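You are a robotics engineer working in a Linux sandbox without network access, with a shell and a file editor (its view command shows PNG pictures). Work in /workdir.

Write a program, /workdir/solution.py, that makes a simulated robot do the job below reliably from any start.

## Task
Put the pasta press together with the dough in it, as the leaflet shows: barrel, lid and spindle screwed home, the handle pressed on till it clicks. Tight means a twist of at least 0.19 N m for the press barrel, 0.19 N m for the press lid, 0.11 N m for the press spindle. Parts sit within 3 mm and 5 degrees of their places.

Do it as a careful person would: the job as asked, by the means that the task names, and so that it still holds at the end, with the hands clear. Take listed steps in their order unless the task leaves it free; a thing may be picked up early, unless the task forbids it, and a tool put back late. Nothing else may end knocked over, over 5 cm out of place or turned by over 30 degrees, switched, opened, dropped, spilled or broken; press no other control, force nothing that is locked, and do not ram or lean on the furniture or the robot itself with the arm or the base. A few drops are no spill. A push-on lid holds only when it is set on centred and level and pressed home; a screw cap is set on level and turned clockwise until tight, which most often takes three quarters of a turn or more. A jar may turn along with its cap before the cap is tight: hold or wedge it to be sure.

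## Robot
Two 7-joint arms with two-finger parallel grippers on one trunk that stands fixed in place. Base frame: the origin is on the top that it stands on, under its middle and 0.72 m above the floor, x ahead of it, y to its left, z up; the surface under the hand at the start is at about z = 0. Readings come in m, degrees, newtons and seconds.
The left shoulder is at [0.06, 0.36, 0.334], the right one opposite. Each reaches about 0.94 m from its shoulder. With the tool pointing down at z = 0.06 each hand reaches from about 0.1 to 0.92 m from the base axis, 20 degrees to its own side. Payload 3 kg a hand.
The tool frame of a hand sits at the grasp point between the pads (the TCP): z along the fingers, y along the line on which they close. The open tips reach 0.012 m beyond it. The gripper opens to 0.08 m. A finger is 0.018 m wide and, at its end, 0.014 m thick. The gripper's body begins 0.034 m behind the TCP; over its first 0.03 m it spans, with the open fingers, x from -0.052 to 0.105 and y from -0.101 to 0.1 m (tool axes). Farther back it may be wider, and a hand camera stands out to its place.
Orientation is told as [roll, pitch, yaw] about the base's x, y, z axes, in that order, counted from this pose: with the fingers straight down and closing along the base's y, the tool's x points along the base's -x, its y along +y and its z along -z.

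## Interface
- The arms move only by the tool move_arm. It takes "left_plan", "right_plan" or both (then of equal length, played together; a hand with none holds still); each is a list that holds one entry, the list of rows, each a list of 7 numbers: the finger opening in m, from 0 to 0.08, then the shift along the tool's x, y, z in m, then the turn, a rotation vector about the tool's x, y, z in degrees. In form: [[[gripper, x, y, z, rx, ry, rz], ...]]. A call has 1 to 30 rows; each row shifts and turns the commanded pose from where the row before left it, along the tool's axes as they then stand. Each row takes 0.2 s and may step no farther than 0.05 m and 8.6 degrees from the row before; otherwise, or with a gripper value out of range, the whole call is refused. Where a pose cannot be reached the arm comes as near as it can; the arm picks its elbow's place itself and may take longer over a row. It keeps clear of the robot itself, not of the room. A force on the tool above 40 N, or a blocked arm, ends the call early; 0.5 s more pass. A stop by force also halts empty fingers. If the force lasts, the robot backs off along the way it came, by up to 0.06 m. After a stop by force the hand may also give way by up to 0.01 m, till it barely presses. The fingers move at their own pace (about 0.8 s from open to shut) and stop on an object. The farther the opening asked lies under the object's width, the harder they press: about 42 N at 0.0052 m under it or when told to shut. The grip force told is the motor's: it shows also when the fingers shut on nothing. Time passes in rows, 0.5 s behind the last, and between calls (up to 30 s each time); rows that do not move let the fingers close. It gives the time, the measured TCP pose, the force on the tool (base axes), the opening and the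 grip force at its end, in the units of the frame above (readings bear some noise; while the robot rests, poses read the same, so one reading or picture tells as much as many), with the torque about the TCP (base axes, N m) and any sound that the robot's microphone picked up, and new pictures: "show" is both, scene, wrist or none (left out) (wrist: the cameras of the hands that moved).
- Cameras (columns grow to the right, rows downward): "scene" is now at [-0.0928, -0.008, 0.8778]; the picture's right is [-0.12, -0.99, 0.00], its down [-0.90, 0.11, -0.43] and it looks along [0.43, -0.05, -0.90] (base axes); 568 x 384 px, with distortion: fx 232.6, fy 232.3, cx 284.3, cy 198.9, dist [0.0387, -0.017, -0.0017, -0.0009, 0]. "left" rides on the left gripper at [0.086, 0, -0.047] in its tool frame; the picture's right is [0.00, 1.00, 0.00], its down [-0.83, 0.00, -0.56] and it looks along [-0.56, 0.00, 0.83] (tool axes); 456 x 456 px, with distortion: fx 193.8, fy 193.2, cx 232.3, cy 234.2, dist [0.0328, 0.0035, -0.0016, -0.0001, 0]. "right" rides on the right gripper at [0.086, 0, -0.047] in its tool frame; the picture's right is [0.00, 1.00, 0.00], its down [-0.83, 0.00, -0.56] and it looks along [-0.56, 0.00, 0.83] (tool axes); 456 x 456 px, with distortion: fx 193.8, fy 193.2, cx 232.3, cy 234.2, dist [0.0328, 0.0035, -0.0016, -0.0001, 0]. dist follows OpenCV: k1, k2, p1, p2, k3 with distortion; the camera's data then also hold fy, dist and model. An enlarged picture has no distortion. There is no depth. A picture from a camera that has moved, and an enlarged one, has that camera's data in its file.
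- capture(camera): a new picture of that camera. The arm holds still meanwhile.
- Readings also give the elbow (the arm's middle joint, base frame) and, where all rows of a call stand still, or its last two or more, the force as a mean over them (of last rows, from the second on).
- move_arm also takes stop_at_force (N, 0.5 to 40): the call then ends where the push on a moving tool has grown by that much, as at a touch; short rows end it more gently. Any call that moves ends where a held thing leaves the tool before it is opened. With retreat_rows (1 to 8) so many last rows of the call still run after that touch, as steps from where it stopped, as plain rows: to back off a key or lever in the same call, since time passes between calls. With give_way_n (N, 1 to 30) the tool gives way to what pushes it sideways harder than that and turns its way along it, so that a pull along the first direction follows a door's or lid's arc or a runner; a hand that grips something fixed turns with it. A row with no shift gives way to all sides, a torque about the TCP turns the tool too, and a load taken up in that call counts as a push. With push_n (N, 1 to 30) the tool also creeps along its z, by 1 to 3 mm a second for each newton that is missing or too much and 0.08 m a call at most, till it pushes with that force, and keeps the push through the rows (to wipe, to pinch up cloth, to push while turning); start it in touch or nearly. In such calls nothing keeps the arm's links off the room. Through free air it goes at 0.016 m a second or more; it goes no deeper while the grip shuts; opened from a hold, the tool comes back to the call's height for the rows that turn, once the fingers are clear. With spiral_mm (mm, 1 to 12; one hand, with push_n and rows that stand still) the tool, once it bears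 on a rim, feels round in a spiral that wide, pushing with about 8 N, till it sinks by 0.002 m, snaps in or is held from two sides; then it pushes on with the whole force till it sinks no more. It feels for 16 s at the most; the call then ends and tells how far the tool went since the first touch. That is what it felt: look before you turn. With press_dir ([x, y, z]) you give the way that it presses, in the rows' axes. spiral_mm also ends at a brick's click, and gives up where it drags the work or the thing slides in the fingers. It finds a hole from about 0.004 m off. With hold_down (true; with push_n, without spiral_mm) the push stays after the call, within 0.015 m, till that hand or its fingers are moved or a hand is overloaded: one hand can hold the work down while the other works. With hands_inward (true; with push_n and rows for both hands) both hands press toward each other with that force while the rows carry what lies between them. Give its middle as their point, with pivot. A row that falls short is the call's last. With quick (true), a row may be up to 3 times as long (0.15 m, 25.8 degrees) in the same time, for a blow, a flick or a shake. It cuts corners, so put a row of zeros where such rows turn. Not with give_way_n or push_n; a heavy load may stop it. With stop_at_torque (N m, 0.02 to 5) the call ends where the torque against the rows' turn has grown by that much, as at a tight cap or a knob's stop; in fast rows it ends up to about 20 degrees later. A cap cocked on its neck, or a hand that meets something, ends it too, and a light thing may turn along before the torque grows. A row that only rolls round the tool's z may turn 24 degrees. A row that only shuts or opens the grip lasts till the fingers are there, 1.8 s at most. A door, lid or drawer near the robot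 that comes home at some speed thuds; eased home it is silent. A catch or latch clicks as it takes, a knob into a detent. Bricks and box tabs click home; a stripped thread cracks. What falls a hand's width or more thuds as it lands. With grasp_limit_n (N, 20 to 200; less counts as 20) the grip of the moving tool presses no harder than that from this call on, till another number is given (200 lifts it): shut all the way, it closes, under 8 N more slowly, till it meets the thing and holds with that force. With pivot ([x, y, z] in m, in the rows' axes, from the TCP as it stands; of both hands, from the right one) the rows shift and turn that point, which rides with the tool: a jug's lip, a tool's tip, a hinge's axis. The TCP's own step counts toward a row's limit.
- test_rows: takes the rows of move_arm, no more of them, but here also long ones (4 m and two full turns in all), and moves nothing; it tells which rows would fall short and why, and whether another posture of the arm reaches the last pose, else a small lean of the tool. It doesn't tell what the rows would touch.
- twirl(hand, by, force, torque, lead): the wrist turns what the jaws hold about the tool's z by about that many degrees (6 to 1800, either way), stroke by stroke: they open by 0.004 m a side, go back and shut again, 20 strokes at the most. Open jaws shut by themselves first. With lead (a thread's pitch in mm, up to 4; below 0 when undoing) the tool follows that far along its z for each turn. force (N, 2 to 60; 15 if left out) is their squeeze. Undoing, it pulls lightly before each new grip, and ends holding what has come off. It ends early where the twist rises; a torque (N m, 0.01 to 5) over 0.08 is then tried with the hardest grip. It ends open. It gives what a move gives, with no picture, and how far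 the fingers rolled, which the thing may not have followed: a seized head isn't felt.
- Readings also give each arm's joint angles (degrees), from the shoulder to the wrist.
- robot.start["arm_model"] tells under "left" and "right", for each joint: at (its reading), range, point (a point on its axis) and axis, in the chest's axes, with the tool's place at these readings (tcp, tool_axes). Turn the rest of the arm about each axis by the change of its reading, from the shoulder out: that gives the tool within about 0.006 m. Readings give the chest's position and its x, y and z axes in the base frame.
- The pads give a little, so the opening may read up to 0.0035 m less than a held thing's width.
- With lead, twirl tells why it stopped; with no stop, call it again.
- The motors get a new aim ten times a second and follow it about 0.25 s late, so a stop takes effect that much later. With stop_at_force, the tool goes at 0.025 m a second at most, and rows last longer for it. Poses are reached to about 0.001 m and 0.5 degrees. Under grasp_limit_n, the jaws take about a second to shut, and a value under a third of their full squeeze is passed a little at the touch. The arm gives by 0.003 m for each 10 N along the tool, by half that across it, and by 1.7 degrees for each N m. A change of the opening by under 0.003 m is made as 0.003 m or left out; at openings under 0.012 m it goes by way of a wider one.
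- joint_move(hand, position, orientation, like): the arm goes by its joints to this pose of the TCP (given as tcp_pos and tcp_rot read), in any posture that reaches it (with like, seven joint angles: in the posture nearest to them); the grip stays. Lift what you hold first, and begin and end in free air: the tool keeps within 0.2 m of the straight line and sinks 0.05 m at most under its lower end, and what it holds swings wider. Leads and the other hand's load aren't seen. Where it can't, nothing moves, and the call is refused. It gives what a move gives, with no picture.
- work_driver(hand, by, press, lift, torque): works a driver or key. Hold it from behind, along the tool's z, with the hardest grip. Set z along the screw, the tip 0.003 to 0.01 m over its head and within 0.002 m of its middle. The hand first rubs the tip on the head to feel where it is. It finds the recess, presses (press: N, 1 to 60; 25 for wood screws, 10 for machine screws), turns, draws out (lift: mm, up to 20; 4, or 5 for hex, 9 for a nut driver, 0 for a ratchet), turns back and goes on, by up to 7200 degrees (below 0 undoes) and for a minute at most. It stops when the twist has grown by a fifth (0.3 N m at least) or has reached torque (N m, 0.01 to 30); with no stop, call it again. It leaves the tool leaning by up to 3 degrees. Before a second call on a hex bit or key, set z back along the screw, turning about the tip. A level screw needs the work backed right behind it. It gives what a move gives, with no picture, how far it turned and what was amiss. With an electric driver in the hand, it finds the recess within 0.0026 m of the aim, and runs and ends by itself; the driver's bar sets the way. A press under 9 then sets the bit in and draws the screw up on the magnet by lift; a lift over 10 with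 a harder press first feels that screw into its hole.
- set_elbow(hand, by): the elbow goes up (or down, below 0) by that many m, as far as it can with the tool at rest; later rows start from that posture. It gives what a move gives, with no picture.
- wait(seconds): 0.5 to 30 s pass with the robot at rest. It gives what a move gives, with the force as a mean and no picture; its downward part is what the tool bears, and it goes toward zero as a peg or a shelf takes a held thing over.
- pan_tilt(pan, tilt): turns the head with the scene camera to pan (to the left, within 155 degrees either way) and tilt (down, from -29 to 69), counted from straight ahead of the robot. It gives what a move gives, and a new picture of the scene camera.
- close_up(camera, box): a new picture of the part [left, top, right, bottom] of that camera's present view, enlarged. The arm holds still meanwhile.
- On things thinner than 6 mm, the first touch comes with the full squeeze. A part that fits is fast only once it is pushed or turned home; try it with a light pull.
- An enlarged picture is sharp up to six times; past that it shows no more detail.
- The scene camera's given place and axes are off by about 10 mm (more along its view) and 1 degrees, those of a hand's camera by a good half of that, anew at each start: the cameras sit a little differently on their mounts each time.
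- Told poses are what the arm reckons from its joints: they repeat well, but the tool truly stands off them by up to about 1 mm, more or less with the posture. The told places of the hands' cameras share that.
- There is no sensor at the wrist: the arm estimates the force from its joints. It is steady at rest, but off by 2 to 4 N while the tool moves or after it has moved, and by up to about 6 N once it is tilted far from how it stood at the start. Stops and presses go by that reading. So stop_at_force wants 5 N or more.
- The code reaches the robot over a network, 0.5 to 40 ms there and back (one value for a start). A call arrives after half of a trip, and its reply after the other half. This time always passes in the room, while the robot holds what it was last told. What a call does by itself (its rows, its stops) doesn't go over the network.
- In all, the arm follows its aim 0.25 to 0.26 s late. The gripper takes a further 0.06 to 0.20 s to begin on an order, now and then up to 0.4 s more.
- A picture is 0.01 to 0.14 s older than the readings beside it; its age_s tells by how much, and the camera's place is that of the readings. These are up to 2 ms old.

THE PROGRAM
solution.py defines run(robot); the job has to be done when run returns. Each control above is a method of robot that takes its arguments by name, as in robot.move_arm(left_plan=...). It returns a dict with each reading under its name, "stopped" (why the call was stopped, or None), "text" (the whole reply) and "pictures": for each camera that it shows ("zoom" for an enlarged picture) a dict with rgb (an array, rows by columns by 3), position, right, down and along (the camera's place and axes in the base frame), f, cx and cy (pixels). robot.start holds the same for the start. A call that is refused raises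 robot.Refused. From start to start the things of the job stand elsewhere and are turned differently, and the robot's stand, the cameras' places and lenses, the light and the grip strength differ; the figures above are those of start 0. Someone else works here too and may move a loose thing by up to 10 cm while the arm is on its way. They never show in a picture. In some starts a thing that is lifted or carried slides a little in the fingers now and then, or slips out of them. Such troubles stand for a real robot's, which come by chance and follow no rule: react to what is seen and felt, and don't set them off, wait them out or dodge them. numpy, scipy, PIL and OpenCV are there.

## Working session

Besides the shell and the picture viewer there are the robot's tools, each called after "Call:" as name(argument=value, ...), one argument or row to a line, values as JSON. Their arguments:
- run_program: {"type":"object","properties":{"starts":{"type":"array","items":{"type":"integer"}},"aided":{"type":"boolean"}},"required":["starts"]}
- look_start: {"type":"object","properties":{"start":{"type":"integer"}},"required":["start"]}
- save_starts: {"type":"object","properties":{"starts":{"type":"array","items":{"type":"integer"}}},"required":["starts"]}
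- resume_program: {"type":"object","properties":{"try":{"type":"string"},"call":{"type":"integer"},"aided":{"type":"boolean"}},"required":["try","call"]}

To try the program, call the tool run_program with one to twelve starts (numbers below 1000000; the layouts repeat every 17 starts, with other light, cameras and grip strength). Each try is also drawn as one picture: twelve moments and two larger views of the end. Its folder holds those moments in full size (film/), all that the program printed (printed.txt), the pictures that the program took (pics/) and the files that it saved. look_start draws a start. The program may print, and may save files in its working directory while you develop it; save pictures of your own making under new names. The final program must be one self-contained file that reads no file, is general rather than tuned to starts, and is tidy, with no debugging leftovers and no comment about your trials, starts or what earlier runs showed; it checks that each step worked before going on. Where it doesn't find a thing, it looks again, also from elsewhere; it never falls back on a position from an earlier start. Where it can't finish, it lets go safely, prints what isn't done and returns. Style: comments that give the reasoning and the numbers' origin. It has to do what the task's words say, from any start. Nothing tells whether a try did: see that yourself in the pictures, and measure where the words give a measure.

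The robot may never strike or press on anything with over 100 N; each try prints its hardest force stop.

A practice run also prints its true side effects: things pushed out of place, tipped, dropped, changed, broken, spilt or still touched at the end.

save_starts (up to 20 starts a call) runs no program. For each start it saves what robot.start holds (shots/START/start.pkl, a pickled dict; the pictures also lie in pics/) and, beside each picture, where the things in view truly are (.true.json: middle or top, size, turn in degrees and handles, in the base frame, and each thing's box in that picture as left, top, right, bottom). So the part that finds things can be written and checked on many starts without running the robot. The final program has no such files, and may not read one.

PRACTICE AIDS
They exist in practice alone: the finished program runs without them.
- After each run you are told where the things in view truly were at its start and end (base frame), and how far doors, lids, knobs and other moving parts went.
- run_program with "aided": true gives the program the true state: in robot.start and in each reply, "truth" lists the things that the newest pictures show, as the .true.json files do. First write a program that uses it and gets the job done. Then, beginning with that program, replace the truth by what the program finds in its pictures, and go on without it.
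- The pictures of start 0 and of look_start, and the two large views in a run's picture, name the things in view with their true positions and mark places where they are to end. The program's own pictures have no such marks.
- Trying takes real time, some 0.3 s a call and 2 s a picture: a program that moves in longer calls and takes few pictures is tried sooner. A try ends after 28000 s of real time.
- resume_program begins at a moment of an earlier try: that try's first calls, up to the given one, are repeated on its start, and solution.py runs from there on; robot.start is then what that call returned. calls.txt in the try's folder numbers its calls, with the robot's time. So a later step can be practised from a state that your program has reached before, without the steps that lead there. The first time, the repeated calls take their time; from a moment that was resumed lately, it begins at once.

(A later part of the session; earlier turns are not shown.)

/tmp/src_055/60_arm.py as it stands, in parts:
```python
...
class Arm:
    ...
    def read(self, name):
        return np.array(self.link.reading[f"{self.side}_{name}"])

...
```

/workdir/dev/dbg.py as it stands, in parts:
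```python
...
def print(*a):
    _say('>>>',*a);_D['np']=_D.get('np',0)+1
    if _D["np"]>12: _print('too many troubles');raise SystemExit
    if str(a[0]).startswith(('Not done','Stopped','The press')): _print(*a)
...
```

Call:
run_program(
  starts=[11900,11902,11903,11906,11908,11909,11910,11911,11912,11913,11915,11916],
)

```text
start 11900: the program ran to its end; ended at 837 s after 481 calls; force stops 0; side effects: none; picture: runs/055_start11900/film.png
truly, at the start (base frame, m): pasta press stand middle [0.389, -0.037, 0.055], turned -11.0 degrees; bronze pasta die middle [0.307, 0.162, 0.008], turned 10.0 degrees; pasta dough middle [0.444, 0.216, 0.025], turned -94.0 degrees; press piston middle [0.247, 0.04, 0.013], turned 76.0 degrees; press barrel middle [0.184, 0.125, 0.026], turned 20.0 degrees; press lid middle [0.218, -0.228, 0.017], turned 100.0 degrees; press spindle middle [0.505, -0.192, 0.011], turned 117.0 degrees; press handle middle [0.179, -0.098, 0.01], turned 156.0 degrees; pasta press leaflet middle [0.643, 0.084, 0.118], turned -92.0 degrees; spindle holder middle [0.36, -0.18, 0.018], turned -90.0 degrees; drip pan middle [0.428, -0.39, 0.013], turned -90.0 degrees
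truly, at the end (base frame, m): pasta press stand middle [0.389, -0.037, 0.055], turned -12.0 degrees; bronze pasta die middle [0.389, -0.037, 0.11], turned -59.0 degrees; pasta dough middle [0.387, -0.036, 0.143], turned -106.0 degrees; press piston middle [0.389, -0.037, 0.181], turned 47.0 degrees; press barrel middle [0.389, -0.037, 0.148], turned 34.0 degrees; press lid middle [0.389, -0.037, 0.201], turned 148.0 degrees; press spindle middle [0.389, -0.037, 0.241], turned -118.0 degrees; press handle middle [0.389, -0.037, 0.286], turned 155.0 degrees
The press is together.

start 11902: the program ran to its end; ended at 860 s after 456 calls; force stops 0; side effects: none; picture: runs/055_start11902/film.png
truly, at the start (base frame, m): pasta press stand middle [0.385, -0.088, 0.055], turned -3.0 degrees; bronze pasta die middle [0.247, -0.211, 0.008], turned 175.0 degrees; pasta dough middle [0.272, 0.025, 0.025], turned 173.0 degrees; press piston middle [0.161, -0.266, 0.013], turned -140.0 degrees; press barrel middle [0.182, -0.027, 0.026], turned 180.0 degrees; press lid middle [0.258, -0.29, 0.017], turned -119.0 degrees; press spindle middle [0.425, -0.228, 0.01], turned 174.0 degrees; press handle middle [0.1, -0.173, 0.01], turned 18.0 degrees; pasta press leaflet middle [0.635, -0.105, 0.118], turned -87.0 degrees; spindle holder middle [0.36, -0.28, 0.018], turned -90.0 degrees; dough board middle [0.42, 0.06, 0.005], turned -86.0 degrees; notched rail middle [0.322, -0.49, 0.036], turned -90.0 degrees; drip pan middle [0.428, -0.49, 0.013], turned -90.0 degrees; notched rail middle [0.267, -0.49, 0.036], turned -90.0 degrees; drying rod middle [0.345, 0.169, 0.017], turned -90.0 degrees; rail holder middle [0.265, -0.49, 0.01], turned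 -90.0 degrees
truly, at the end (base frame, m): pasta press stand middle [0.385, -0.088, 0.055], turned -4.0 degrees; press barrel middle [0.385, -0.088, 0.148], turned 71.0 degrees; press lid middle [0.385, -0.088, 0.201], turned -60.0 degrees; press spindle middle [0.385, -0.088, 0.241], turned -30.0 degrees; press handle middle [0.385, -0.088, 0.286], turned -29.0 degrees
The press is together.

start 11903: the program ran to its end; ended at 907 s after 478 calls; force stops 0; side effects: none; picture: runs/055_start11903/film.png
truly, at the start (base frame, m): pasta press stand middle [0.353, 0.007, 0.055], turned -93.0 degrees; bronze pasta die middle [0.27, -0.211, 0.008], turned 174.0 degrees; pasta dough middle [0.471, 0.093, 0.025], turned -87.0 degrees; press piston middle [0.229, 0.083, 0.013], turned 67.0 degrees; press barrel middle [0.108, 0.083, 0.026], turned -52.0 degrees; press lid middle [0.199, -0.219, 0.017], turned -75.0 degrees; press spindle middle [0.453, -0.055, 0.016], turned -36.0 degrees; press handle middle [0.14, -0.064, 0.01], turned 8.0 degrees; pasta press leaflet middle [0.64, 0.034, 0.118], turned -93.0 degrees; drying rod middle [0.35, 0.309, 0.017], turned -90.0 degrees; drying rod middle [0.348, 0.349, 0.017], turned -90.0 degrees; drying rod middle [0.355, 0.389, 0.017], turned -90.0 degrees; drying rod middle [0.345, 0.269, 0.017], turned -90.0 degrees; drying rod middle [0.351, 0.429, 0.017], turned -90.0 degrees; rod rest middle [0.35, 0.388, 0.01], turned -90.0 degrees; dough board middle [0.42, 0.16, 0.005], turned -86.0 degrees
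truly, at the end (base frame, m): pasta press stand middle [0.352, 0.007, 0.055], turned -93.0 degrees; pasta dough middle [0.352, 0.008, 0.143], turned -88.0 degrees; press piston middle [0.352, 0.007, 0.181], turned 33.0 degrees; press barrel middle [0.352, 0.007, 0.148], turned 76.0 degrees; press lid middle [0.352, 0.007, 0.201], turned 145.0 degrees; press spindle middle [0.352, 0.007, 0.241], turned 128.0 degrees; press handle middle [0.352, 0.007, 0.286], turned 37.0 degrees
truly, parts that move: window handle turns from 0 (shut) to 90 (open) degrees: 0 at the start, 0 to 0 on the way, 0 at the end
The press is together.

start 11906: the program ran to its end; ended at 1256 s after 675 calls; force stops 0; side effects: none; picture: runs/055_start11906/film.png
truly, at the start (base frame, m): pasta press stand middle [0.407, -0.504, 0.055], turned 7.0 degrees; bronze pasta die middle [0.196, -0.362, 0.008], turned -153.0 degrees; pasta dough middle [0.406, -0.378, 0.017], turned -150.0 degrees; press piston middle [0.267, -0.59, 0.013], turned -103.0 degrees; press barrel middle [0.192, -0.278, 0.026], turned 176.0 degrees; press lid middle [0.281, -0.669, 0.017], turned 103.0 degrees; press spindle middle [0.169, -0.625, 0.01], turned -110.0 degrees; press handle middle [0.188, -0.486, 0.01], turned 170.0 degrees; rack handle middle [0.209, -0.78, 0.045], turned 0.0 degrees; rack handle middle [0.209, -0.9, 0.045], turned 0.0 degrees; notched rail middle [0.267, -0.84, 0.036], turned -90.0 degrees; drying rod middle [0.355, -0.061, 0.017], turned -90.0 degrees; drying rod middle [0.348, -0.101, 0.017], turned -90.0 degrees; drying rod middle [0.351, -0.021, 0.017], turned -90.0 degrees; drying rod middle [0.35, -0.141, 0.017], turned -90.0 degrees; rod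 rest middle [0.35, -0.062, 0.01], turned -90.0 degrees
truly, at the end (base frame, m): pasta press stand middle [0.407, -0.504, 0.055], turned 7.0 degrees; press barrel middle [0.407, -0.504, 0.148], turned -96.0 degrees; press lid middle [0.407, -0.504, 0.201], turned -131.0 degrees; press spindle middle [0.407, -0.504, 0.241], turned -104.0 degrees; press handle middle [0.407, -0.504, 0.286], turned 76.0 degrees
truly, parts that move: window handle turns from 0 (shut) to 90 (open) degrees: 0 at the start, 0 to 0 on the way, 0 at the end
The press is together.

start 11908: the program ran to its end; ended at 912 s after 468 calls; force stops 0; side effects: none; picture: runs/055_start11908/film.png
truly, at the start (base frame, m): pasta press stand middle [0.36, -0.085, 0.055], turned 180.0 degrees; bronze pasta die middle [0.304, 0.069, 0.008], turned -113.0 degrees; pasta dough middle [0.433, -0.201, 0.025], turned -29.0 degrees; press piston middle [0.178, 0.096, 0.013], turned 12.0 degrees; press barrel middle [0.144, 0.006, 0.026], turned -163.0 degrees; press lid middle [0.261, -0.306, 0.017], turned -29.0 degrees; press spindle middle [0.077, -0.122, 0.01], turned 157.0 degrees; press handle middle [0.187, -0.183, 0.01], turned -178.0 degrees; pasta press leaflet middle [0.609, -0.138, 0.118], turned -91.0 degrees; rack handle middle [0.209, -0.43, 0.045], turned 0.0 degrees; notched rail middle [0.322, -0.49, 0.036], turned -90.0 degrees; notched rail middle [0.267, -0.49, 0.036], turned -90.0 degrees; rack handle middle [0.209, -0.55, 0.045], turned 0.0 degrees; spindle holder middle [0.36, -0.28, 0.018], turned -90.0 degrees; rail holder middle [0.265, -0.49, 0.01], turned -90.0 degrees; drip pan middle [0.428, -0.49, 0.013], turned -90.0 degrees
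truly, at the end (base frame, m): pasta press stand middle [0.36, -0.085, 0.055], turned 179.0 degrees; bronze pasta die middle [0.36, -0.086, 0.11], turned -158.0 degrees; press piston middle [0.36, -0.084, 0.181], turned -64.0 degrees; press barrel middle [0.36, -0.085, 0.148], turned 92.0 degrees; press lid middle [0.36, -0.085, 0.201], turned -69.0 degrees; press spindle middle [0.36, -0.085, 0.241], turned -97.0 degrees; press handle middle [0.36, -0.085, 0.286], turned 173.0 degrees
The press is together.

start 11909: the program ran to its end; ended at 2151 s after 1598 calls; force stops 0; side effects: none; picture: runs/055_start11909/film.png
truly, at the start (base frame, m): pasta press stand middle [0.355, -0.122, 0.055], turned -97.0 degrees; bronze pasta die middle [0.116, -0.082, 0.008], turned 179.0 degrees; pasta dough middle [0.504, 0.034, 0.021], turned 79.0 degrees; press piston middle [0.28, 0.048, 0.013], turned 179.0 degrees; press barrel middle [0.189, 0.063, 0.026], turned -3.0 degrees; press lid middle [0.167, -0.241, 0.017], turned -64.0 degrees; press spindle middle [0.226, -0.061, 0.01], turned -148.0 degrees; press handle middle [0.48, -0.131, 0.01], turned -96.0 degrees; pasta press leaflet middle [0.641, -0.155, 0.118], turned -91.0 degrees; spindle holder middle [0.36, -0.28, 0.018], turned -90.0 degrees; dough board middle [0.418, 0.03, 0.005], turned -94.0 degrees; drip pan middle [0.428, -0.49, 0.013], turned -90.0 degrees; drying rod middle [0.35, 0.209, 0.017], turned -90.0 degrees; drying rod middle [0.345, 0.169, 0.017], turned -90.0 degrees; drying rod middle [0.348, 0.249, 0.017], turned -90.0 degrees
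truly, at the end (base frame, m): pasta press stand middle [0.355, -0.122, 0.055], turned -97.0 degrees; pasta dough middle [0.355, -0.129, 0.206], turned -161.0 degrees; press piston middle [0.28, 0.048, 0.013], turned 179.0 degrees; press barrel middle [0.355, -0.122, 0.148], turned 1.0 degrees; press lid middle [0.167, -0.241, 0.017], turned -64.0 degrees; press spindle middle [0.226, -0.061, 0.01], turned -148.0 degrees; press handle middle [0.48, -0.131, 0.01], turned -96.0 degrees
too many troubles
too many troubles

start 11910: the program ran to its end; ended at 1515 s after 665 calls; force stops 0; side effects: none; picture: runs/055_start11910/film.png
truly, at the start (base frame, m): pasta press stand middle [0.406, -0.051, 0.055], turned -8.0 degrees; bronze pasta die middle [0.205, -0.112, 0.008], turned 55.0 degrees; pasta dough middle [0.141, -0.063, 0.025], turned -74.0 degrees; press piston middle [0.291, 0.192, 0.013], turned 112.0 degrees; press barrel middle [0.15, 0.203, 0.026], turned 144.0 degrees; press lid middle [0.185, -0.219, 0.017], turned 76.0 degrees; press spindle middle [0.284, -0.214, 0.011], turned -22.0 degrees; press handle middle [0.203, 0.079, 0.01], turned 151.0 degrees; drip pan middle [0.428, -0.39, 0.013], turned -90.0 degrees; notched rail middle [0.322, -0.39, 0.036], turned -90.0 degrees; spindle holder middle [0.36, -0.18, 0.018], turned -90.0 degrees; pasta press leaflet middle [0.654, -0.004, 0.118], turned -91.0 degrees; notched rail middle [0.267, -0.39, 0.036], turned -90.0 degrees; rack handle middle [0.209, -0.33, 0.045], turned 0.0 degrees; dough board middle [0.42, 0.16, 0.005], turned -86.0 degrees; rail holder middle [0.265, -0.39, 0.01], turned -90.0 degrees
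truly, at the end (base frame, m): pasta press stand middle [0.405, -0.051, 0.055], turned -9.0 degrees; bronze pasta die middle [0.405, -0.051, 0.11], turned 78.0 degrees; pasta dough middle [0.405, -0.054, 0.143], turned -64.0 degrees; press piston middle [0.404, -0.051, 0.181], turned 74.0 degrees; press barrel middle [0.405, -0.051, 0.148], turned 8.0 degrees; press lid middle [0.405, -0.051, 0.201], turned -148.0 degrees; press spindle middle [0.405, -0.051, 0.241], turned 49.0 degrees; press handle middle [0.405, -0.051, 0.286], turned 140.0 degrees
The press is together.

start 11911: the program ran to its end; ended at 876 s after 441 calls; force stops 0; side effects: none; picture: runs/055_start11911/film.png
truly, at the start (base frame, m): pasta press stand middle [0.41, -0.016, 0.055], turned 17.0 degrees; bronze pasta die middle [0.311, 0.132, 0.008], turned 132.0 degrees; pasta dough middle [0.385, 0.212, 0.025], turned -48.0 degrees; press piston middle [0.185, 0.216, 0.013], turned -79.0 degrees; press barrel middle [0.224, 0.106, 0.026], turned -102.0 degrees; press lid middle [0.173, -0.083, 0.017], turned 135.0 degrees; press spindle middle [0.192, -0.179, 0.011], turned 78.0 degrees; press handle middle [0.268, -0.034, 0.01], turned 86.0 degrees; spindle holder middle [0.36, -0.18, 0.018], turned -90.0 degrees; pasta press leaflet middle [0.651, 0.002, 0.118], turned -89.0 degrees; drying rod middle [0.35, 0.309, 0.017], turned -90.0 degrees; drying rod middle [0.345, 0.269, 0.017], turned -90.0 degrees; drying rod middle [0.348, 0.349, 0.017], turned -90.0 degrees; drying rod middle [0.355, 0.389, 0.017], turned -90.0 degrees; dough board middle [0.42, 0.16, 0.005], turned -86.0 degrees; drip pan middle [0.428, -0.39, 0.013], turned -90.0 degrees
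truly, at the end (base frame, m): pasta press stand middle [0.41, -0.016, 0.055], turned 16.0 degrees; bronze pasta die middle [0.41, -0.016, 0.11], turned 104.0 degrees; pasta dough middle [0.408, -0.014, 0.143], turned -45.0 degrees; press piston middle [0.411, -0.016, 0.181], turned 42.0 degrees; press barrel middle [0.41, -0.016, 0.148], turned 2.0 degrees; press lid middle [0.41, -0.016, 0.201], turned -179.0 degrees; press spindle middle [0.41, -0.016, 0.241], turned 106.0 degrees; press handle middle [0.41, -0.016, 0.286], turned 106.0 degrees
truly, parts that move: window sash turns from 0 (shut) to 80 (open) degrees: 0 at the start, 0 to 0 on the way, 0 at the end
The press is together.

start 11912: the program ran to its end; ended at 1001 s after 487 calls; force stops 0; side effects: none; picture: runs/055_start11912/film.png
truly, at the start (base frame, m): pasta press stand middle [0.417, 0.072, 0.055], turned -99.0 degrees; bronze pasta die middle [0.25, 0.272, 0.008], turned -176.0 degrees; pasta dough middle [0.314, 0.234, 0.025], turned 91.0 degrees; press piston middle [0.244, -0.106, 0.013], turned -110.0 degrees; press barrel middle [0.07, 0.219, 0.026], turned -153.0 degrees; press lid middle [0.272, 0.133, 0.017], turned 119.0 degrees; press spindle middle [0.272, -0.006, 0.011], turned -28.0 degrees; press handle middle [0.126, -0.022, 0.01], turned -43.0 degrees; drying rod middle [0.348, 0.449, 0.017], turned -90.0 degrees; drying rod middle [0.355, 0.489, 0.017], turned -90.0 degrees; drying rod middle [0.35, 0.409, 0.017], turned -90.0 degrees; drying rod middle [0.351, 0.529, 0.017], turned -90.0 degrees; drying rod middle [0.345, 0.369, 0.017], turned -90.0 degrees; rod rest middle [0.35, 0.488, 0.01], turned -90.0 degrees; skewer rack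 leaflet middle [0.649, -0.58, 0.118], turned -90.0 degrees; drying rod middle [0.346, 0.569, 0.017], turned -90.0 degrees
truly, at the end (base frame, m): pasta press stand middle [0.417, 0.072, 0.055], turned -99.0 degrees; bronze pasta die middle [0.417, 0.072, 0.11], turned 164.0 degrees; pasta dough middle [0.415, 0.072, 0.143], turned 68.0 degrees; press barrel middle [0.417, 0.072, 0.148], turned -114.0 degrees; press lid middle [0.417, 0.072, 0.201], turned 96.0 degrees; press spindle middle [0.417, 0.072, 0.241], turned -60.0 degrees; press handle middle [0.417, 0.072, 0.286], turned -149.0 degrees
The press is together.

start 11913: the program ran to its end; ended at 990 s after 527 calls; force stops 0; side effects: none; picture: runs/055_start11913/film.png
truly, at the start (base frame, m): pasta press stand middle [0.354, -0.019, 0.055], turned -91.0 degrees; bronze pasta die middle [0.153, 0.187, 0.008], turned 7.0 degrees; pasta dough middle [0.482, -0.146, 0.025], turned -127.0 degrees; press piston middle [0.235, -0.017, 0.013], turned 66.0 degrees; press barrel middle [0.288, 0.178, 0.026], turned 68.0 degrees; press lid middle [0.182, -0.124, 0.017], turned -110.0 degrees; press spindle middle [0.471, -0.001, 0.01], turned 125.0 degrees; press handle middle [0.136, 0.037, 0.01], turned -62.0 degrees; spindle holder middle [0.36, -0.18, 0.018], turned -90.0 degrees; notched rail middle [0.322, -0.39, 0.036], turned -90.0 degrees; drip pan middle [0.428, -0.39, 0.013], turned -90.0 degrees; dough board middle [0.42, 0.16, 0.005], turned -86.0 degrees; rack handle middle [0.209, -0.33, 0.045], turned 0.0 degrees; drying rod middle [0.345, 0.269, 0.017], turned -90.0 degrees; pasta press leaflet middle [0.649, -0.01, 0.118], turned -90.0 degrees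; notched rail middle [0.267, -0.39, 0.036], turned -90.0 degrees
truly, at the end (base frame, m): pasta press stand middle [0.353, -0.019, 0.055], turned -91.0 degrees; bronze pasta die middle [0.354, -0.02, 0.11], turned 66.0 degrees; press barrel middle [0.353, -0.019, 0.148], turned 17.0 degrees; press lid middle [0.353, -0.019, 0.201], turned -110.0 degrees; press spindle middle [0.353, -0.019, 0.241], turned -62.0 degrees; press handle middle [0.353, -0.019, 0.286], turned 122.0 degrees
The press is together.

start 11915: the program ran to its end; ended at 992 s after 527 calls; force stops 0; side effects: none; picture: runs/055_start11915/film.png
truly, at the start (base frame, m): pasta press stand middle [0.326, -0.02, 0.055], turned -81.0 degrees; bronze pasta die middle [0.099, 0.044, 0.008], turned 89.0 degrees; pasta dough middle [0.298, 0.134, 0.025], turned 45.0 degrees; press piston middle [0.094, 0.184, 0.013], turned 77.0 degrees; press barrel middle [0.196, 0.143, 0.026], turned 99.0 degrees; press lid middle [0.27, -0.212, 0.017], turned 12.0 degrees; press spindle middle [0.126, -0.178, 0.011], turned 98.0 degrees; press handle middle [0.145, -0.051, 0.01], turned -150.0 degrees; pasta press leaflet middle [0.625, 0.016, 0.118], turned -85.0 degrees; drying rod middle [0.35, 0.309, 0.017], turned -90.0 degrees; drying rod middle [0.345, 0.269, 0.017], turned -90.0 degrees; drying rod middle [0.348, 0.349, 0.017], turned -90.0 degrees; dough board middle [0.42, 0.16, 0.005], turned -86.0 degrees; drying rod middle [0.355, 0.389, 0.017], turned -90.0 degrees; rod rest middle [0.35, 0.388, 0.01], turned -90.0 degrees; drying rod middle [0.351, 0.429, 0.017], turned -90.0 degrees
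truly, at the end (base frame, m): pasta press stand middle [0.326, -0.02, 0.055], turned -81.0 degrees; pasta dough middle [0.323, -0.02, 0.143], turned 24.0 degrees; press piston middle [0.326, -0.02, 0.181], turned 86.0 degrees; press barrel middle [0.326, -0.02, 0.148], turned 42.0 degrees; press lid middle [0.326, -0.02, 0.201], turned 34.0 degrees; press spindle middle [0.326, -0.02, 0.241], turned -64.0 degrees; press handle middle [0.326, -0.02, 0.286], turned -156.0 degrees
The press is together.

start 11916: the program ran to its end; ended at 1046 s after 543 calls; force stops 0; side effects: none; picture: runs/055_start11916/film.png
truly, at the start (base frame, m): pasta press stand middle [0.362, -0.135, 0.055], turned -16.0 degrees; bronze pasta die middle [0.279, 0.091, 0.008], turned 78.0 degrees; pasta dough middle [0.173, 0.096, 0.025], turned -18.0 degrees; press piston middle [0.143, -0.016, 0.013], turned 68.0 degrees; press barrel middle [0.143, -0.123, 0.026], turned 106.0 degrees; press lid middle [0.139, -0.245, 0.017], turned 36.0 degrees; press spindle middle [0.27, 0.019, 0.011], turned 65.0 degrees; press handle middle [0.215, -0.146, 0.01], turned -87.0 degrees; dough board middle [0.42, 0.06, 0.005], turned -86.0 degrees; drying rod middle [0.35, 0.209, 0.017], turned -90.0 degrees; drying rod middle [0.345, 0.169, 0.017], turned -90.0 degrees; drying rod middle [0.348, 0.249, 0.017], turned -90.0 degrees; spindle holder middle [0.36, -0.28, 0.018], turned -90.0 degrees; drying rod middle [0.355, 0.289, 0.017], turned -90.0 degrees; pasta press leaflet middle [0.612, -0.154, 0.118], turned -87.0 degrees; rod rest middle [0.35, 0.288, 0.01], turned -90.0 degrees
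truly, at the end (base frame, m): pasta press stand middle [0.361, -0.135, 0.055], turned -18.0 degrees; bronze pasta die middle [0.361, -0.135, 0.11], turned 120.0 degrees; press barrel middle [0.361, -0.135, 0.148], turned 57.0 degrees; press lid middle [0.361, -0.135, 0.201], turned -67.0 degrees; press spindle middle [0.361, -0.135, 0.241], turned -10.0 degrees; press handle middle [0.361, -0.135, 0.286], turned 81.0 degrees
The press is together.
```

```bash
cd /workdir/dev; for d in ../runs/055_start*; do echo "== ${d##*start}: $(grep -v 'press is together' $d/printed.txt | cut -c1-110 | head -16 | tr '\n' ';')"; done | cut -c1-900
```

```text
== 11900: 
== 11902: 
== 11903: 
== 11906: 
== 11908: 
== 11909: too many troubles;too many troubles;
== 11910: 
== 11911: 
== 11912: 
== 11913: 
== 11915: 
== 11916: 
```

```bash
cd /workdir/dev; cat lg seg; ./lg 55 11909 'dough|grip' 60 | cut -c1-200
```

```text
#!/bin/bash
# usage: lg run start [pattern] [max]
f=$(ls -d /workdir/runs/$(printf %03d $1)_start$2)/log.txt
grep -E "${3:->>>|FIRST|NEXT|REFUSED}" $f | sed -E "s/ +/ /g; s/ c[0-9]+\]/]/; s/'//g; s/np.float64//g; s/; s line.*//; s/stopped in row [0-9]+ \((left|right) hand\)://; s/; the commanded pose.*//; s/0000000[0-9]*//g" | cut -c1-${W:-190} | head -${4:-40}
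#!/bin/bash
# usage: seg run start t0 t1 [max]  -- log lines between robot times
f=$(ls -d /workdir/runs/$(printf %03d $1)_start$2)/log.txt
awk -v a=$3 -v b=$4 '{t=substr($1,2)+0} t>=a&&t<=b' $f | grep -v vantage | sed -E "s/ +/ /g; s/ c[0-9]+\]/]/; s/'//g; s/np.float64//g; s/; s line.*//; s/stopped in row [0-9]+ \((left|right) hand\)://; s/; the commanded pose.*//; s/0000000[0-9]*//g; s/move_arm //; s/stop_at_force/saf/; s/joint_move was refused: //" | cut -c1-${W:-200} | head -${5:-30}
[11] vantage (0.32, 0.2) {stand: 0.7, holder: 0.5, die: 0.78, barrel: 0.73, dough: 0.46, piston: 0.78, spindle: 0.63, handle: 0.74}
[59] vantage (0.32, -0.2) {stand: 0.7, holder: 0.78, die: 0.78, barrel: 0.73, dough: 0.76, piston: 0.78, spindle: 0.63, handle: 0.74, lid: 0.72, board: 0.74}
[88] vantage (0.32, 0.6) {stand: 0.7, holder: 0.78, die: 0.78, barrel: 0.73, dough: 0.76, piston: 0.78, spindle: 0.63, handle: 0.74, lid: 0.72, board: 0.74}
[102] vantage (0.32, -0.6) {stand: 0.7, holder: 0.78, die: 0.78, barrel: 0.73, dough: 0.76, piston: 0.78, spindle: 0.63, handle: 0.74, lid: 0.72, board: 0.74}
[102] dough [0.5016 0.0328 0.0192] tilt 98 
[128] grip die asked 0.0 open 0.037 N 40.2
[130] d003_hand_die w 0.81 at [ 0.1166 -0.0816 0.0395] tilt 0.2 yaw 105 hold p[-0.8 0.2 17.6] tilt 0.1 w38 open 0.037 grip 39.5
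[136] d004_hand_die w 0.80 at [ 0.3563 -0.1208 0.1641] tilt 0.3 yaw 173 hold p[-0.7 0.2 17.6] tilt 0.2 w38 open 0.037 grip 40.5
[140] d006_hand_die w 0.78 at [ 0.3564 -0.1214 0.135 ] tilt 0.4 yaw 172 hold p[-0.8 0.2 17.6] tilt -0.2 w38 open 0.037 grip 39.6
[145] d008_hand_die w 0.73 at [ 0.3562 -0.1213 0.1142] tilt 0.4 yaw 173 hold p[-0.6 0.2 17.6] tilt -0.3 w38 open 0.037 grip 40.0
[179] grip barrel asked 0.0 open 0.0465 N 39.9
[181] d013_hand_barrel w 0.78 at [0.1403 0.0643 0.0668] tilt 92.4 yaw 109 hold p[-3.7 0.3 86. ] tilt -61.8 w47 open 0.0465 grip 40.4
[188] d014_hand_barrel w 0.72 at [ 0.3833 -0.1173 0.1576] tilt 0.4 yaw -172 hold p[-3.7 0.2 86. ] tilt -61.8 w47 open 0.0465 grip 40.1
[192] d016_hand_barrel w 0.72 at [ 0.3552 -0.1218 0.1421] tilt 0.4 yaw -172 hold p[-3.6 0.2 86.1] tilt -61.7 w47 open 0.0465 grip 40.0
[195] d017_hand_barrel w 0.71 at [ 0.3552 -0.1203 0.1235] tilt 0.5 yaw -172 hold p[-3.7 0.2 86.1] tilt -61.7 w47 open 0.0465 grip 39.8
[198] move_arm {stop_at_force: 6} z 0.1919 F [-2.3, 0.7, -5.9] Tz 0.29 w 0.0465 grip 39.8  touch
[200] move_arm {stop_at_force: 6} z 0.1919 F [-2.4, 0.7, -6.1] Tz 0.28 w 0.0465 grip 39.5  touch
[280] twirl {hand: left, by: 1800, force: 25, lead: 2, torque: 0.37} z 0.1824 F [-2.5, -1.2, 0.5] Tz 0.06 w 0.0711 grip 0.1 fingers rolled: 970.0 | strokes: 6
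[307] twirl {hand: left, by: 1800, force: 25, lead: 2, torque: 0.37} z 0.1833 F [-0.3, 0.2, -0.4] Tz -0.01 w 0.0714 grip 0.0 fingers rolled: 110.0 | strokes: 3 | stopped: the twist at the wr
[309] FIRST dough merit -1.10 left hold p[-2.9 0. 34.8] tilt -75.0 w35 q [ 79. 26. -37. 144. -8. -3. -131.] seat None 
[318] d020_locate_dough w 0.43 at [0.5292 0.0313 0.0243] tilt 98.9 yaw -5 
[322] d021_locate_dough w 0.78 at [0.5292 0.0313 0.0244] tilt 98.8 yaw -5 
[331] grip dough asked 0.0324 open 0.0325 N 1.9
[332] d022_hand_dough w 0.60 at [0.5283 0.0317 0.0638] tilt 99.4 yaw -5 hold p[-4. -0.3 34.6] tilt -75.7 w35 open 0.0325 grip 1.3
[332] NEXT dough merit -0.40 left hold p[-4. -0.3 34.6] tilt -75.7 w35 q [ 14. 23. 30. 104. 39. 84. -128.] seat 0.195 [ 0.3554 -0.1211] 
[334] joint_move {hand: left} z 0.1541 F [0.0, -1.0, -2.9] Tz -0.26 w 0.0325 grip 1.4 stopped (left hand): the held thing left the tool
[338] d023_hand_dough w 0.73 at [ 0.3911 -0.1052 0.257 ] tilt 18.2 yaw -157 hold p[-4.5 0.1 35.2] tilt -73.8 w35 open 0.0325 grip 1.2
[342] d025_hand_dough w 0.73 at [ 0.3554 -0.1208 0.2192] tilt 0.6 yaw -157 hold p[-4.5 0.2 35.1] tilt -74.4 w35 open 0.0325 grip 1.1
[345] d026_hand_dough w 0.83 at [ 0.3544 -0.1212 0.199 ] tilt 0.4 yaw -157 hold p[-4.3 0.2 35.7] tilt -73.9 w35 open 0.0325 grip 1.0
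[347] >>> dough: the dough has slipped out of the fingers
[355] d027_seated_dough w -0.18 at [ 0.3559 -0.1172 0.1188] tilt 0.6 yaw 83 
[410] vantage (0.2, 0.0) {dough: 0.39}
[429] vantage (0.32, -0.6) {dough: 0.39}
[441] vantage (0.5, -0.4) {dough: 0.39}
[457] vantage (0.32, 0.6) {dough: 0.4}
[472] vantage (0.5, 0.4) {dough: 0.4}
[491] vantage (0.2, -0.75) {dough: 0.4}
[511] vantage (0.2, 0.75) {dough: 0.4}
[511] dough [0.4557 0.4893 0.0174] tilt 90 
[511] FIRST dough merit -2.88 left hold p[-3. 0. 28.4] tilt -82.0 w35 q [-24. 9. 4. 150. 17. 24. 55.] seat None 
[528] d028_locate_dough w 0.15 at [0.4558 0.4685 0.0121] tilt 87.9 yaw 92 
[528] >>> dough: the dough is not where it was
[542] vantage (0.32, 0.6) {dough: 0.37}
[554] vantage (0.32, 0.2) {dough: 0.37}
[569] vantage (0.5, 0.4) {dough: 0.37}
[585] vantage (0.2, 0.75) {dough: 0.37}
[602] vantage (0.32, -0.2) {dough: 0.37}
[619] vantage (0.5, 0.0) {dough: 0.37}
[637] vantage (0.2, 0.0) {dough: 0.37}
[656] vantage (0.32, -0.6) {dough: 0.37}
[666] vantage (0.5, -0.4) {dough: 0.37}
[678] vantage (0.2, -0.75) {dough: 0.37}
[678] dough [0.3676 0.4896 0.0174] tilt 90 
[678] FIRST dough merit -inf
[678] >>> dough: no hand can take it
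[702] d029_seated_dough w 0.21 at [ 0.3512 -0.1165 0.117 ] tilt 0.3 yaw 83 
[753] vantage (0.2, 0.75) {dough: 0.37}
[771] vantage (0.32, -0.2) {dough: 0.37}
[790] vantage (0.5, 0.0) {dough: 0.37}
[807] vantage (0.2, 0.0) {dough: 0.4}
```

```bash
cd /workdir/dev; ./seg 55 11909 340 356; cat m.py | head -30; python3 m.py 55 11909 25 26 27 29; sed -n 40,135p src/76_holds.py
```

```text
[342] d025_hand_dough w 0.73 at [ 0.3554 -0.1208 0.2192] tilt 0.6 yaw -157 hold p[-4.5 0.2 35.1] tilt -74.4 w35 open 0.0325 grip 1.1
[345] d026_hand_dough w 0.83 at [ 0.3544 -0.1212 0.199 ] tilt 0.4 yaw -157 hold p[-4.3 0.2 35.7] tilt -73.9 w35 open 0.0325 grip 1.0
[347] >>> dough: the dough has slipped out of the fingers
[355] d027_seated_dough w -0.18 at [ 0.3559 -0.1172 0.1188] tilt 0.6 yaw 83 
import sys,glob,cv2,numpy as np
run=sorted(glob.glob(f'/workdir/runs/{int(sys.argv[1]):03d}_*'+(f'start{sys.argv[2]}' if sys.argv[2]!='-' else '')))[0]
ims=[]
for a in sys.argv[3:]:
    f=glob.glob(f'{run}/d{int(a):03d}_*.jpg')[0] if a.isdigit() else glob.glob(f'{run}/{a}')[0]
    im=cv2.imread(f);im=cv2.resize(im,(400,int(400*im.shape[0]/im.shape[1])),interpolation=cv2.INTER_AREA);cv2.putText(im,f.split('/')[-1][:-4],(3,14),0,0.5,(0,255,0),1);ims.append(im)
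c=min(len(ims),3 if len(ims)!=4 else 2);M=np.zeros((400*((len(ims)+c-1)//c),400*c,3),np.uint8)
for k,i in enumerate(ims): M[400*(k//c):400*(k//c)+i.shape[0],400*(k%c):400*(k%c)+400]=i
cv2.imwrite('/tmp/a.png',M)
    """Holds across the handle at x mm from its middle, from all four sides, with the tips short of the far one."""
    axis = pose(0.0095 * Z)
    grasps = [off_table(backed(axis @ pose(x * MM * X, turn(Y, tilt) @ TOOL_DOWN), 4.5 * MM), WIDE) for tilt in tilts]
    return [Hold(axis @ pose(rotation=turn(X, roll)) @ inverse(axis) @ grasp, width[roll % 180 // 90] * MM,
                 cost + abs(tilt) / 100) for roll in (0, 90, 180, 270) for tilt, grasp in zip(tilts, grasps)]


# The pads span -5 to 12 mm along the tool and the palm begins at -34: the heights keep the tips
# off the table and the part off the palm.
HOLDS = {
    DIE: across(37.9, (17.5, 0, 0, 0), (12, 25, 4, 0.2), (11, 45, 6, 0.4), (11, 65, 5, 0.5), (8, 90, 3, 0.5)),
    BARREL: across(46.8, (82, 0, 0, 0), (79, 35, 2, 0.1), (78, 45, 2, 0.05), (75, 55, 3, 0), (71, 65, 4, 0.1),
                   (62, 78, 4, 0.3), (45, 90, 3, 0.6)) + across(54, (10, 180, 0, 0.3), (7, 135, 3, 0.5)),
    DOUGH: across(34.8, (46, 0, 0, 0), (42, 25, 3, 0.1), (38, 45, 3, 0.1), (37, 60, 3, 0.3), (34, 75, 3, 0.4),
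                  (25, 90, 3, 0.4)),
    PISTON: across(15.8, (26, 0, 0, 0), (24, 25, 4.5, 0.3), (23.5, 45, 7, 0.5), (21, 90, 0, 0.5))
    + across(38.2, (14.5, 0, 0, 0.3), (10, 25, 6, 0.4), (9, 45, 8, 0.4), (6, 90, 4, 0.5), (3, 135, 6, 0.5),
             (0, 180, 0, 0.3)),
    LID: across(55.4, (16, 0, 0, 0), (12, 25, 4, 0.3), (11, 45, 6, 0.5), (9, 90, 3, 0.5), (7, 135, 6, 0.5),
                (5, 180, 0, 0.3)) + across(26, (32, 0, 0, 0.4)),
    SPINDLE: across(25.7, (78, 0, 0, 0), (75.5, 40, 5, 0.1), (75.5, 52, 4.5, 0), (75.5, 65, 4, 0.05),
                    (75.5, 78, 4, 0.1)) + across(12, (35, 90, 5.5, 0.5), (25, 125, 8, 0.6)),
    HANDLE: along_handle((21.8, 18.8), 0, (0, -20, 20), 0) + along_handle((17.4, 17.4), 55, (0, 35), 0.5)
    + along_handle((17.4, 17.4), -55, (0, -35), 0.5),
}
# For tight places. The last of the spindle's pinches the faces of its collar, with the tips 1.2 mm over the shank.
SPARE_HOLDS = {
    BARREL: across(46.8, (82, 20, 1, 0.4), (84, 62, 4, 0.4), (84, 80, 4, 0.5), (50, 80, 2, 0.5), (30, 80, 2, 0.6),
                   (30, 105, 3, 0.8)) + across(54, (7, 80, 4, 0.7), (7, 110, 4, 0.8), (8, 158, 2, 0.6)),
    DOUGH: across(34.8, (40, 60, 3, 0.3), (38, 82, 3, 0.4), (28, 82, 3, 0.4)),
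    SPINDLE: across(25.7, (76, 90, 4, 0.2), (76, 110, 4, 0.5))
    + across(12, (55, 65, 6.5, 0.5), (55, 90, 5.5, 0.4), (35, 70, 6.5, 0.6), (12, 90, 5.5, 0.8), (12, 120, 7.5, 0.8))
    + [Hold(backed(pose(0.076 * Z, turn(Y, 90) @ turn(Z, half) @ TOOL_DOWN), 0.0192), 0.0119, 1.0)
       for half in (90, 270)],
    HANDLE: along_handle((17.4, 17.4), 38, (0, 20), 0.5) + along_handle((17.4, 17.4), -38, (0, -20), 0.5),
}
STAND_OFF, HOVER, LIFT = 0.07, 0.025, 0.04  # before a grasp, over a seat, after a grasp or letting go
CLEARANCE = 0.016  # the jaws open this much wider than what they take or let go


def ends(part, at):
    """The die and the dough are the same either way up."""
    return [at, at @ pose(2 * part.shape.middle, turn(X, 180))][:1 + (part in (DIE, DOUGH))]


def alike(part, at, step=15):
    """The poses that are the same as this one, as far as holding the part goes. For a round
    part that lies, these have y level or nearly so: the jaws close along it."""
    if part is HANDLE:
        return [at, at @ pose(rotation=turn(Z, 180))]
    found = []
    for end in ends(part, at):
        axis = end[:3, 2]
        if abs(axis[2]) > 0.9:
            sides = turn(Z, np.arange(0, 360, step)) @ Y
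        else:
            sides = turn(axis, np.add.outer((0, 180), 0.8 * np.arange(-45, 46, step)).ravel()) @ np.cross(Z, axis)
        for x in unit(np.cross(sides, axis)):
            found.append(pose(end[:3, 3], np.array([x, np.cross(axis, x), axis]).T))
    return found


class Seat(NamedTuple):
    """Where a part is put, upright, on the axis of its base (the stand, the holder or a spot
    on the table). Heights are those of the part's foot."""
    mouth: float  # where it begins to enter
    rest: float  # where it rests when let go
    home: float  # where it ends, screwed or pressed
    guide: Optional[Part] = None  # what it is aimed by
    inside: float = 0.0  # how deep it has to be in a bore that the fingers cannot enter
    lead: float = 0.0  # mm a turn
    twist: float = 0.0  # N m that count as tight
    doubt: float = 0.003  # how far off a picture may tell its height there

    @property
    def turns(self):
        return (self.rest - self.home) / (self.lead * MM)


# In the leaflet's order.
SEATS = {
    DIE: Seat(0.110, 0.1021, 0.1021, SOCKET, inside=0.002),
    BARREL: Seat(0.118, 0.106, 0.100, LAID_DIE, lead=2, twist=0.19),
    DOUGH: Seat(0.195, 0.118, 0.118, BARREL, inside=0.015, doubt=0.006),
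    PISTON: Seat(0.195, 0.168, 0.168, BARREL, inside=0.008),
    LID: Seat(0.195, 0.189, 0.183, BARREL, lead=2, twist=0.19),
    SPINDLE: Seat(0.217, 0.210, 0.194, LID, lead=4, twist=0.11, doubt=0.007),
    HANDLE: Seat(0.2878, 0.277, 0.276, SQUARE),
}
OWNER = {SOCKET: STAND, LAID_DIE: STAND, SQUARE: SPINDLE}  # guides that are only a piece of a thing
IN_HOLDER = Seat(0.036, 0.005, 0.005, HOLDER, inside=0.02, doubt=0.007)
ON_SPOT = Seat(0.0, 0.0, 0.0)


def release_height(seat, hold):
    """How low the part's foot is brought before it is let go, or None where the hold does not allow it."""
```

View /tmp/a.png

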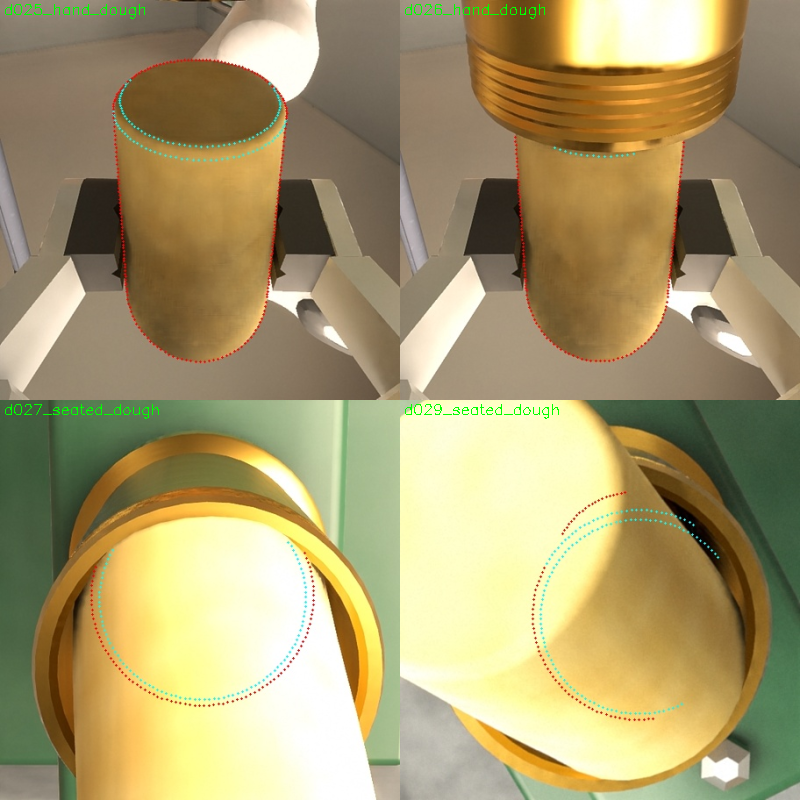

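```bash
cd /workdir/runs; python3 - <<'E'
import glob,re,numpy as np
last=[];n=0
for f in sorted(glob.glob('0[45]*_start*/log.txt')):
    L=open(f).read().split('\n')
    if any('TRIAL' in l for l in L): continue
    g=[float(l.split('grip ')[-1]) for l in L if '_hand_dough' in l and 'grip ' in l]
    if g: last.append(min(g))
    for i,l in enumerate(L):
        if 'dough has slipped' in l:
            prev=[x for x in L[:i] if '_hand_dough' in x or 'grip dough' in x][-3:]
            print(f[:15],l[:6],[re.sub(r'.*(grip|N) ','',x) for x in prev],'|',re.sub(r' +',' ',L[i-1])[-95:],'|',re.sub(r' +',' ',L[i+1])[10:60])
print(len(last),np.percentile(last,[0,5,10,25,50,75,100]))
E
sed -n 135,160p ../dev/src/76_holds.py; grep -n "ROLL" ../dev/src/72_parts.py; grep -n "^def matched" -A32 ../dev/src/74_finding.py ../dev/src/55_fitting.py | cut -d- -f3- | cut -c1-125
```

```text
041_start1703/l [537 c ['1.7', '1.0'] | hold p[-0.9 0.1 46.9] tilt 0.3 w35 q [ 47. -13. 3. 138. 1. 55. 31.] seat 0.195 [0.3537 0.0078]  |  d032_in_press_dough w -0.02 at [0.3491 0.0125 0.1
048_start6801/l [684 c ['1.7', '0.9', '0.7'] | [684 c105] lowered [-0.6 -1. 4.1] F [ 0.2 -2. -2.4] |  move_arm {} z 0.2592 F [0.0, 0.5, -3.8] Tz 0.07 w
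048_start6803/l [530 c ['3.1', '1.7', '2.8'] |  p[-1.1 0.1 35.2] tilt -73.0 w35 q [ 40. 42. 3. 76. 19. 132. -161.] seat 0.195 [0.3536 0.0067]  | vantage (0.32, 0.2) {}
049_start8512/l [458 c ['25.4'] | [456 c131] grip dough asked 0.0318 open 0.0297 N 25.4 |  vantage (0.32, 0.2) {'dough': 0.76}
055_start11909/ [347 c ['1.2', '1.1', '1.0'] | 544 -0.1212 0.199 ] tilt 0.4 yaw -157 hold p[-4.3 0.2 35.7] tilt -73.9 w35 open 0.0325 grip 1.0 | d027_seated_dough w -0.18 at [ 0.3559 -0.1172 0.11
67 [0.7  0.83 1.   1.3  1.5  2.05 4.2 ]
    """How low the part's foot is brought before it is let go, or None where the hold does not allow it."""
    if not seat.inside:
        return seat.rest
    depth = min(lowest_finger(hold.grasp, hold.width) - 1.5 * MM, seat.mouth - seat.rest, 0.032)
    return seat.mouth - depth if depth >= seat.inside else None


def steep(sight):
    """Does a camera look down on a rim enough (20 degrees) to tell its distance?"""
    return unit(sight)[2] > 0.34


def lookout(part, hold, seat):
    """The nearest pose, from that over the seat, at which the hand's camera sees the seat's guide
    past the fingers and the part. A hand that lies low has to nod for that."""
    over = shifted(hold.grasp, (seat.mouth + HOVER) * Z)
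    top = seat.guide.shape.bounds[1, 2]
    rim = seat.guide.cloud[seat.guide.cloud[:, 2] > top - 0.013] + (seat.mouth - top) * Z
    rim = np.vstack([rim, rim * [1.4, 1.4, 1]])  # an outline shows only against what is round it
    hand, nod, tried = hand_shape(hold.width), np.sign(-over[2, 0]), []
    tries = grid((0, 20, 40), (0, 0.035, 0.06), (0.03, 0.06, 0, -0.03), (0, 0.03, 0.06))
    effort = tries[:, 0] / 500 + np.linalg.norm(tries[:, 1:] - [0, 0.03, 0], axis=1)
    for pitch, aside, back, up in tries[np.argsort(effort)]:
        tool = shifted(over @ pose((0, aside, -back), turn(Y, nod * pitch)), up * Z)
        if apply(tool @ inverse(hold.grasp), part.cloud)[:, 2].min() < seat.mouth + HOVER - 2 * MM:
            continue
40:ROLL = [(0, 0), (16, 0), (17.4, 1.4), (17.4, 48.6), (16, 50), (0, 50)]
41:DOUGH = Part("dough", [UPRIGHT, (90, 0, 180)], dough=[Lathe(ROLL)])
67:    return Part("dough", [UPRIGHT], dough=[Lathe(ROLL, np.diag([1, min((opening + 0.6 * MM) / 0.0348, 1), 1, 1]))])
../dev/src/74_finding.py:136:def matched(views, part, poses, radius, others=(), freedom=LOOSE, keep=2):
    """The best fit that starts from one of the poses, as (worth, pose). Each is tried up to
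    radius aside, along the first two rows of freedom."""
    view = views[-1]
    slack = max(radius / 7, view.pixel_size(apply(poses[0], part.shape.middle)))
    aside = np.arange(-int(radius / slack), int(radius / slack) + 1) * slack
    aside = pose(np.vstack([np.zeros(2), grid(aside, aside)]) @ unit(freedom[:2, :3]))
    tried = [(outline_scores(view, part.shape, aside @ at, slack, others), at) for at in poses]
    tried.sort(key=lambda t: -t[0].max())
    fits = [refine(views, part.shape, aside[s.argmax()] @ at, freedom, 3 * slack, others) for s, at in tried[:keep]]
    value, at = max(((worth(view, part, at, share, others), at) for at, share in fits), key=lambda f: f[0])
    if part is SPINDLE and value > 0.12 and view.pixel_size(at[:3, 3]) < 0.35 * MM:
        at, share = by_ridges(view, at, freedom, others)
        value = max(value, share - 0.1)
    return value, at


def search(views, part, centre, radius, others=(), floor=0.0):
    """Every likely place of a part round a spot, as (worth, pose), the best first."""
    likely = [g for rest, yaws in part.rests for g in guesses(views[-1], part, rest, yaws, centre, radius, floor)]
    likely = [poses for score, poses in likely if score > max(s for s, _ in likely) - 0.3]
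    return sorted((matched(views, part, poses, 0.01, others) for poses in likely), key=lambda f: -f[0])


def grounded(views, part, fit, others=()):
    """One picture tells a thing's distance poorly. Where it all but rests on the table, it is
    fitted again as doing so, unless the picture speaks against that."""
    value, at = fit
    middle, eye = apply(at, part.shape.middle), views[-1].eye
    rest = max((rest for rest, _ in part.rests), key=lambda rest: rest[2, :3] @ at[2, :3] if part is HANDLE
               else -abs(np.arccos(rest[2, 2]) - np.arccos(np.clip(at[2, 2], -1, 1))))
    # The part's own direction that points up at rest; a round part may have rolled.
    up = rest[2, :3] if part is HANDLE else np.r_[np.hypot(*rest[2, :2]) * unit(at[2, :2]), rest[2, 2]]
```

```bash
cd /workdir/dev; sed -n 15,41p src/80_scene.py; ls ../runs/055_start11909/pics | wc -l; ls ../runs/055_start11909/pics | head -4; sed -n 36,64p dbg.py | cut -c1-220; cat q.py | head -20
```

```text
        self.rough = np.zeros((0, 3))

    def on_axis(self, height):
        return shifted(self.loose[STAND], height * Z)

    def bearer(self, seat):
        """The pose of what bears a seat, or None where that is not known."""
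        return self.loose.get(HOLDER if seat is IN_HOLDER else STAND)

    def things(self, *but):
        press = {part: self.on_axis(height) for part, height in self.fitted.items() if STAND in self.loose}
        return [(part, at) for part, at in {**self.loose, **press}.items() if part not in but]

    def shapes(self, *but):
        return [(part.shape, at) for part, at in self.things(*but)]

    def points(self, *but):
        return np.vstack([self.rough] + [apply(at, part.cloud) for part, at in self.things(*but)])

    def crowded(self, part, at, things):
        """Would the part reach well into one of the things?"""
        body = apply(at, part.cloud[::7])
        return any(thing.shape.holds(apply(inverse(place), body)).mean() > 0.12
                   or np.linalg.norm(apply(place, thing.shape.middle) - apply(at, part.shape.middle)) < 0.01
                   for thing, place in things)

    def add_relief(self, vantage, views, robot):
1528
000_left.json
000_left.png
000_right.json
000_right.png
_last=[]
def _matched(views,part,poses,radius,others=(),freedom=LOOSE,keep=2):
    r=_matched0(views,part,poses,radius,others,freedom,keep);_last.append((views[-1],part,r,others,poses,freedom));del _last[:-40];return r
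_matched0=matched;matched=_matched
def _pic(tag,*more):
    v0=_last[-1][0];view,part,(w,at),others,poses,freedom=max([l for l in _last if l[0] is v0][-2:] if tag in('locate',) else [l for l in _last if l[0] is v0],key=lambda l:l[2][0])
    _D['n']+=1;name=f"d{_D['n']:03d}_{tag}_{part.name.split()[-1]}"
    im=view.rgb.copy();p,px,n,wt=edges_in(view,part.shape,at,5*view.pixel_size(apply(at,part.shape.middle)),others)
    for u,k in zip(px,wt): cv2.circle(im,(int(round(u[0])),int(round(u[1]))),1,(255,0,0) if k==1 else (0,255,255),-1)
    cv2.imwrite(name+'.jpg',im[...,::-1])
    nm={id(p.shape):p.name for p in [*_N.values(),*OWNER]}
    pickle.dump(dict(rgb=view.rgb,f=view.f,centre=view.centre,camera=view.camera,cast=view.cast,tool=view.own[0][1],opening=2*view.own[0][0].solids[1].frame[1,3],part=part.name,at=at,poses=poses,freedom=freedom,others=[(
    _say(' ',name,f'w {w:.2f} at {at[:3,3]} tilt {angle_between(at[:3,2],Z):.1f} yaw {np.degrees(np.arctan2(at[1,0],at[0,0])):.0f}',_err(part,at),*more)
def _wrap(cls,name,after=None,before=None):
    f=getattr(cls,name)
    def g(self,*a,**k):
        if before: before(self,*a,**k)
        r=None
        try:
            r=f(self,*a,**k);return r
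        finally:
            if after:
                try: after(self,r,*a,**k)
                except Exception as e: print('dbg',name,repr(e))
    setattr(cls,name,g)
def _hold(h):
    if h is None: return "DRAG"
    g=h.grasp;return f"hold p{(g[:3,3]*1000).round(1)} tilt {angle_between(g[:3,2],-Z)*np.sign(g[2,0]):.1f} w{h.width*1000:.0f}"
for _n in ('locate','aim','seated'): _wrap(Looker,_n,(lambda n:lambda s,r,*a,**k:_last and _pic(n))(_n),lambda *a,**k:_last.clear())
from pl import *
import time
for f in ('049_start8506/scene_fail','049_start8506/scene','047_start5106/scene','046_start3406/scene'):
    m=world(f'/workdir/runs/{f}.pkl');t=time.time();r=Router(m,DIE).first()
    print(f,round(r.merit,2),r.arm and r.arm.side,r.hold and r.hold.grasp[:3,2].round(2),r.moves and (r.moves[0].joints.round(),r.moves[0].stroke[1][:3,2].round(2),r.moves[0].stroke[-1][:3,3].round(3)),round(time.time()-t),flush=True)
```

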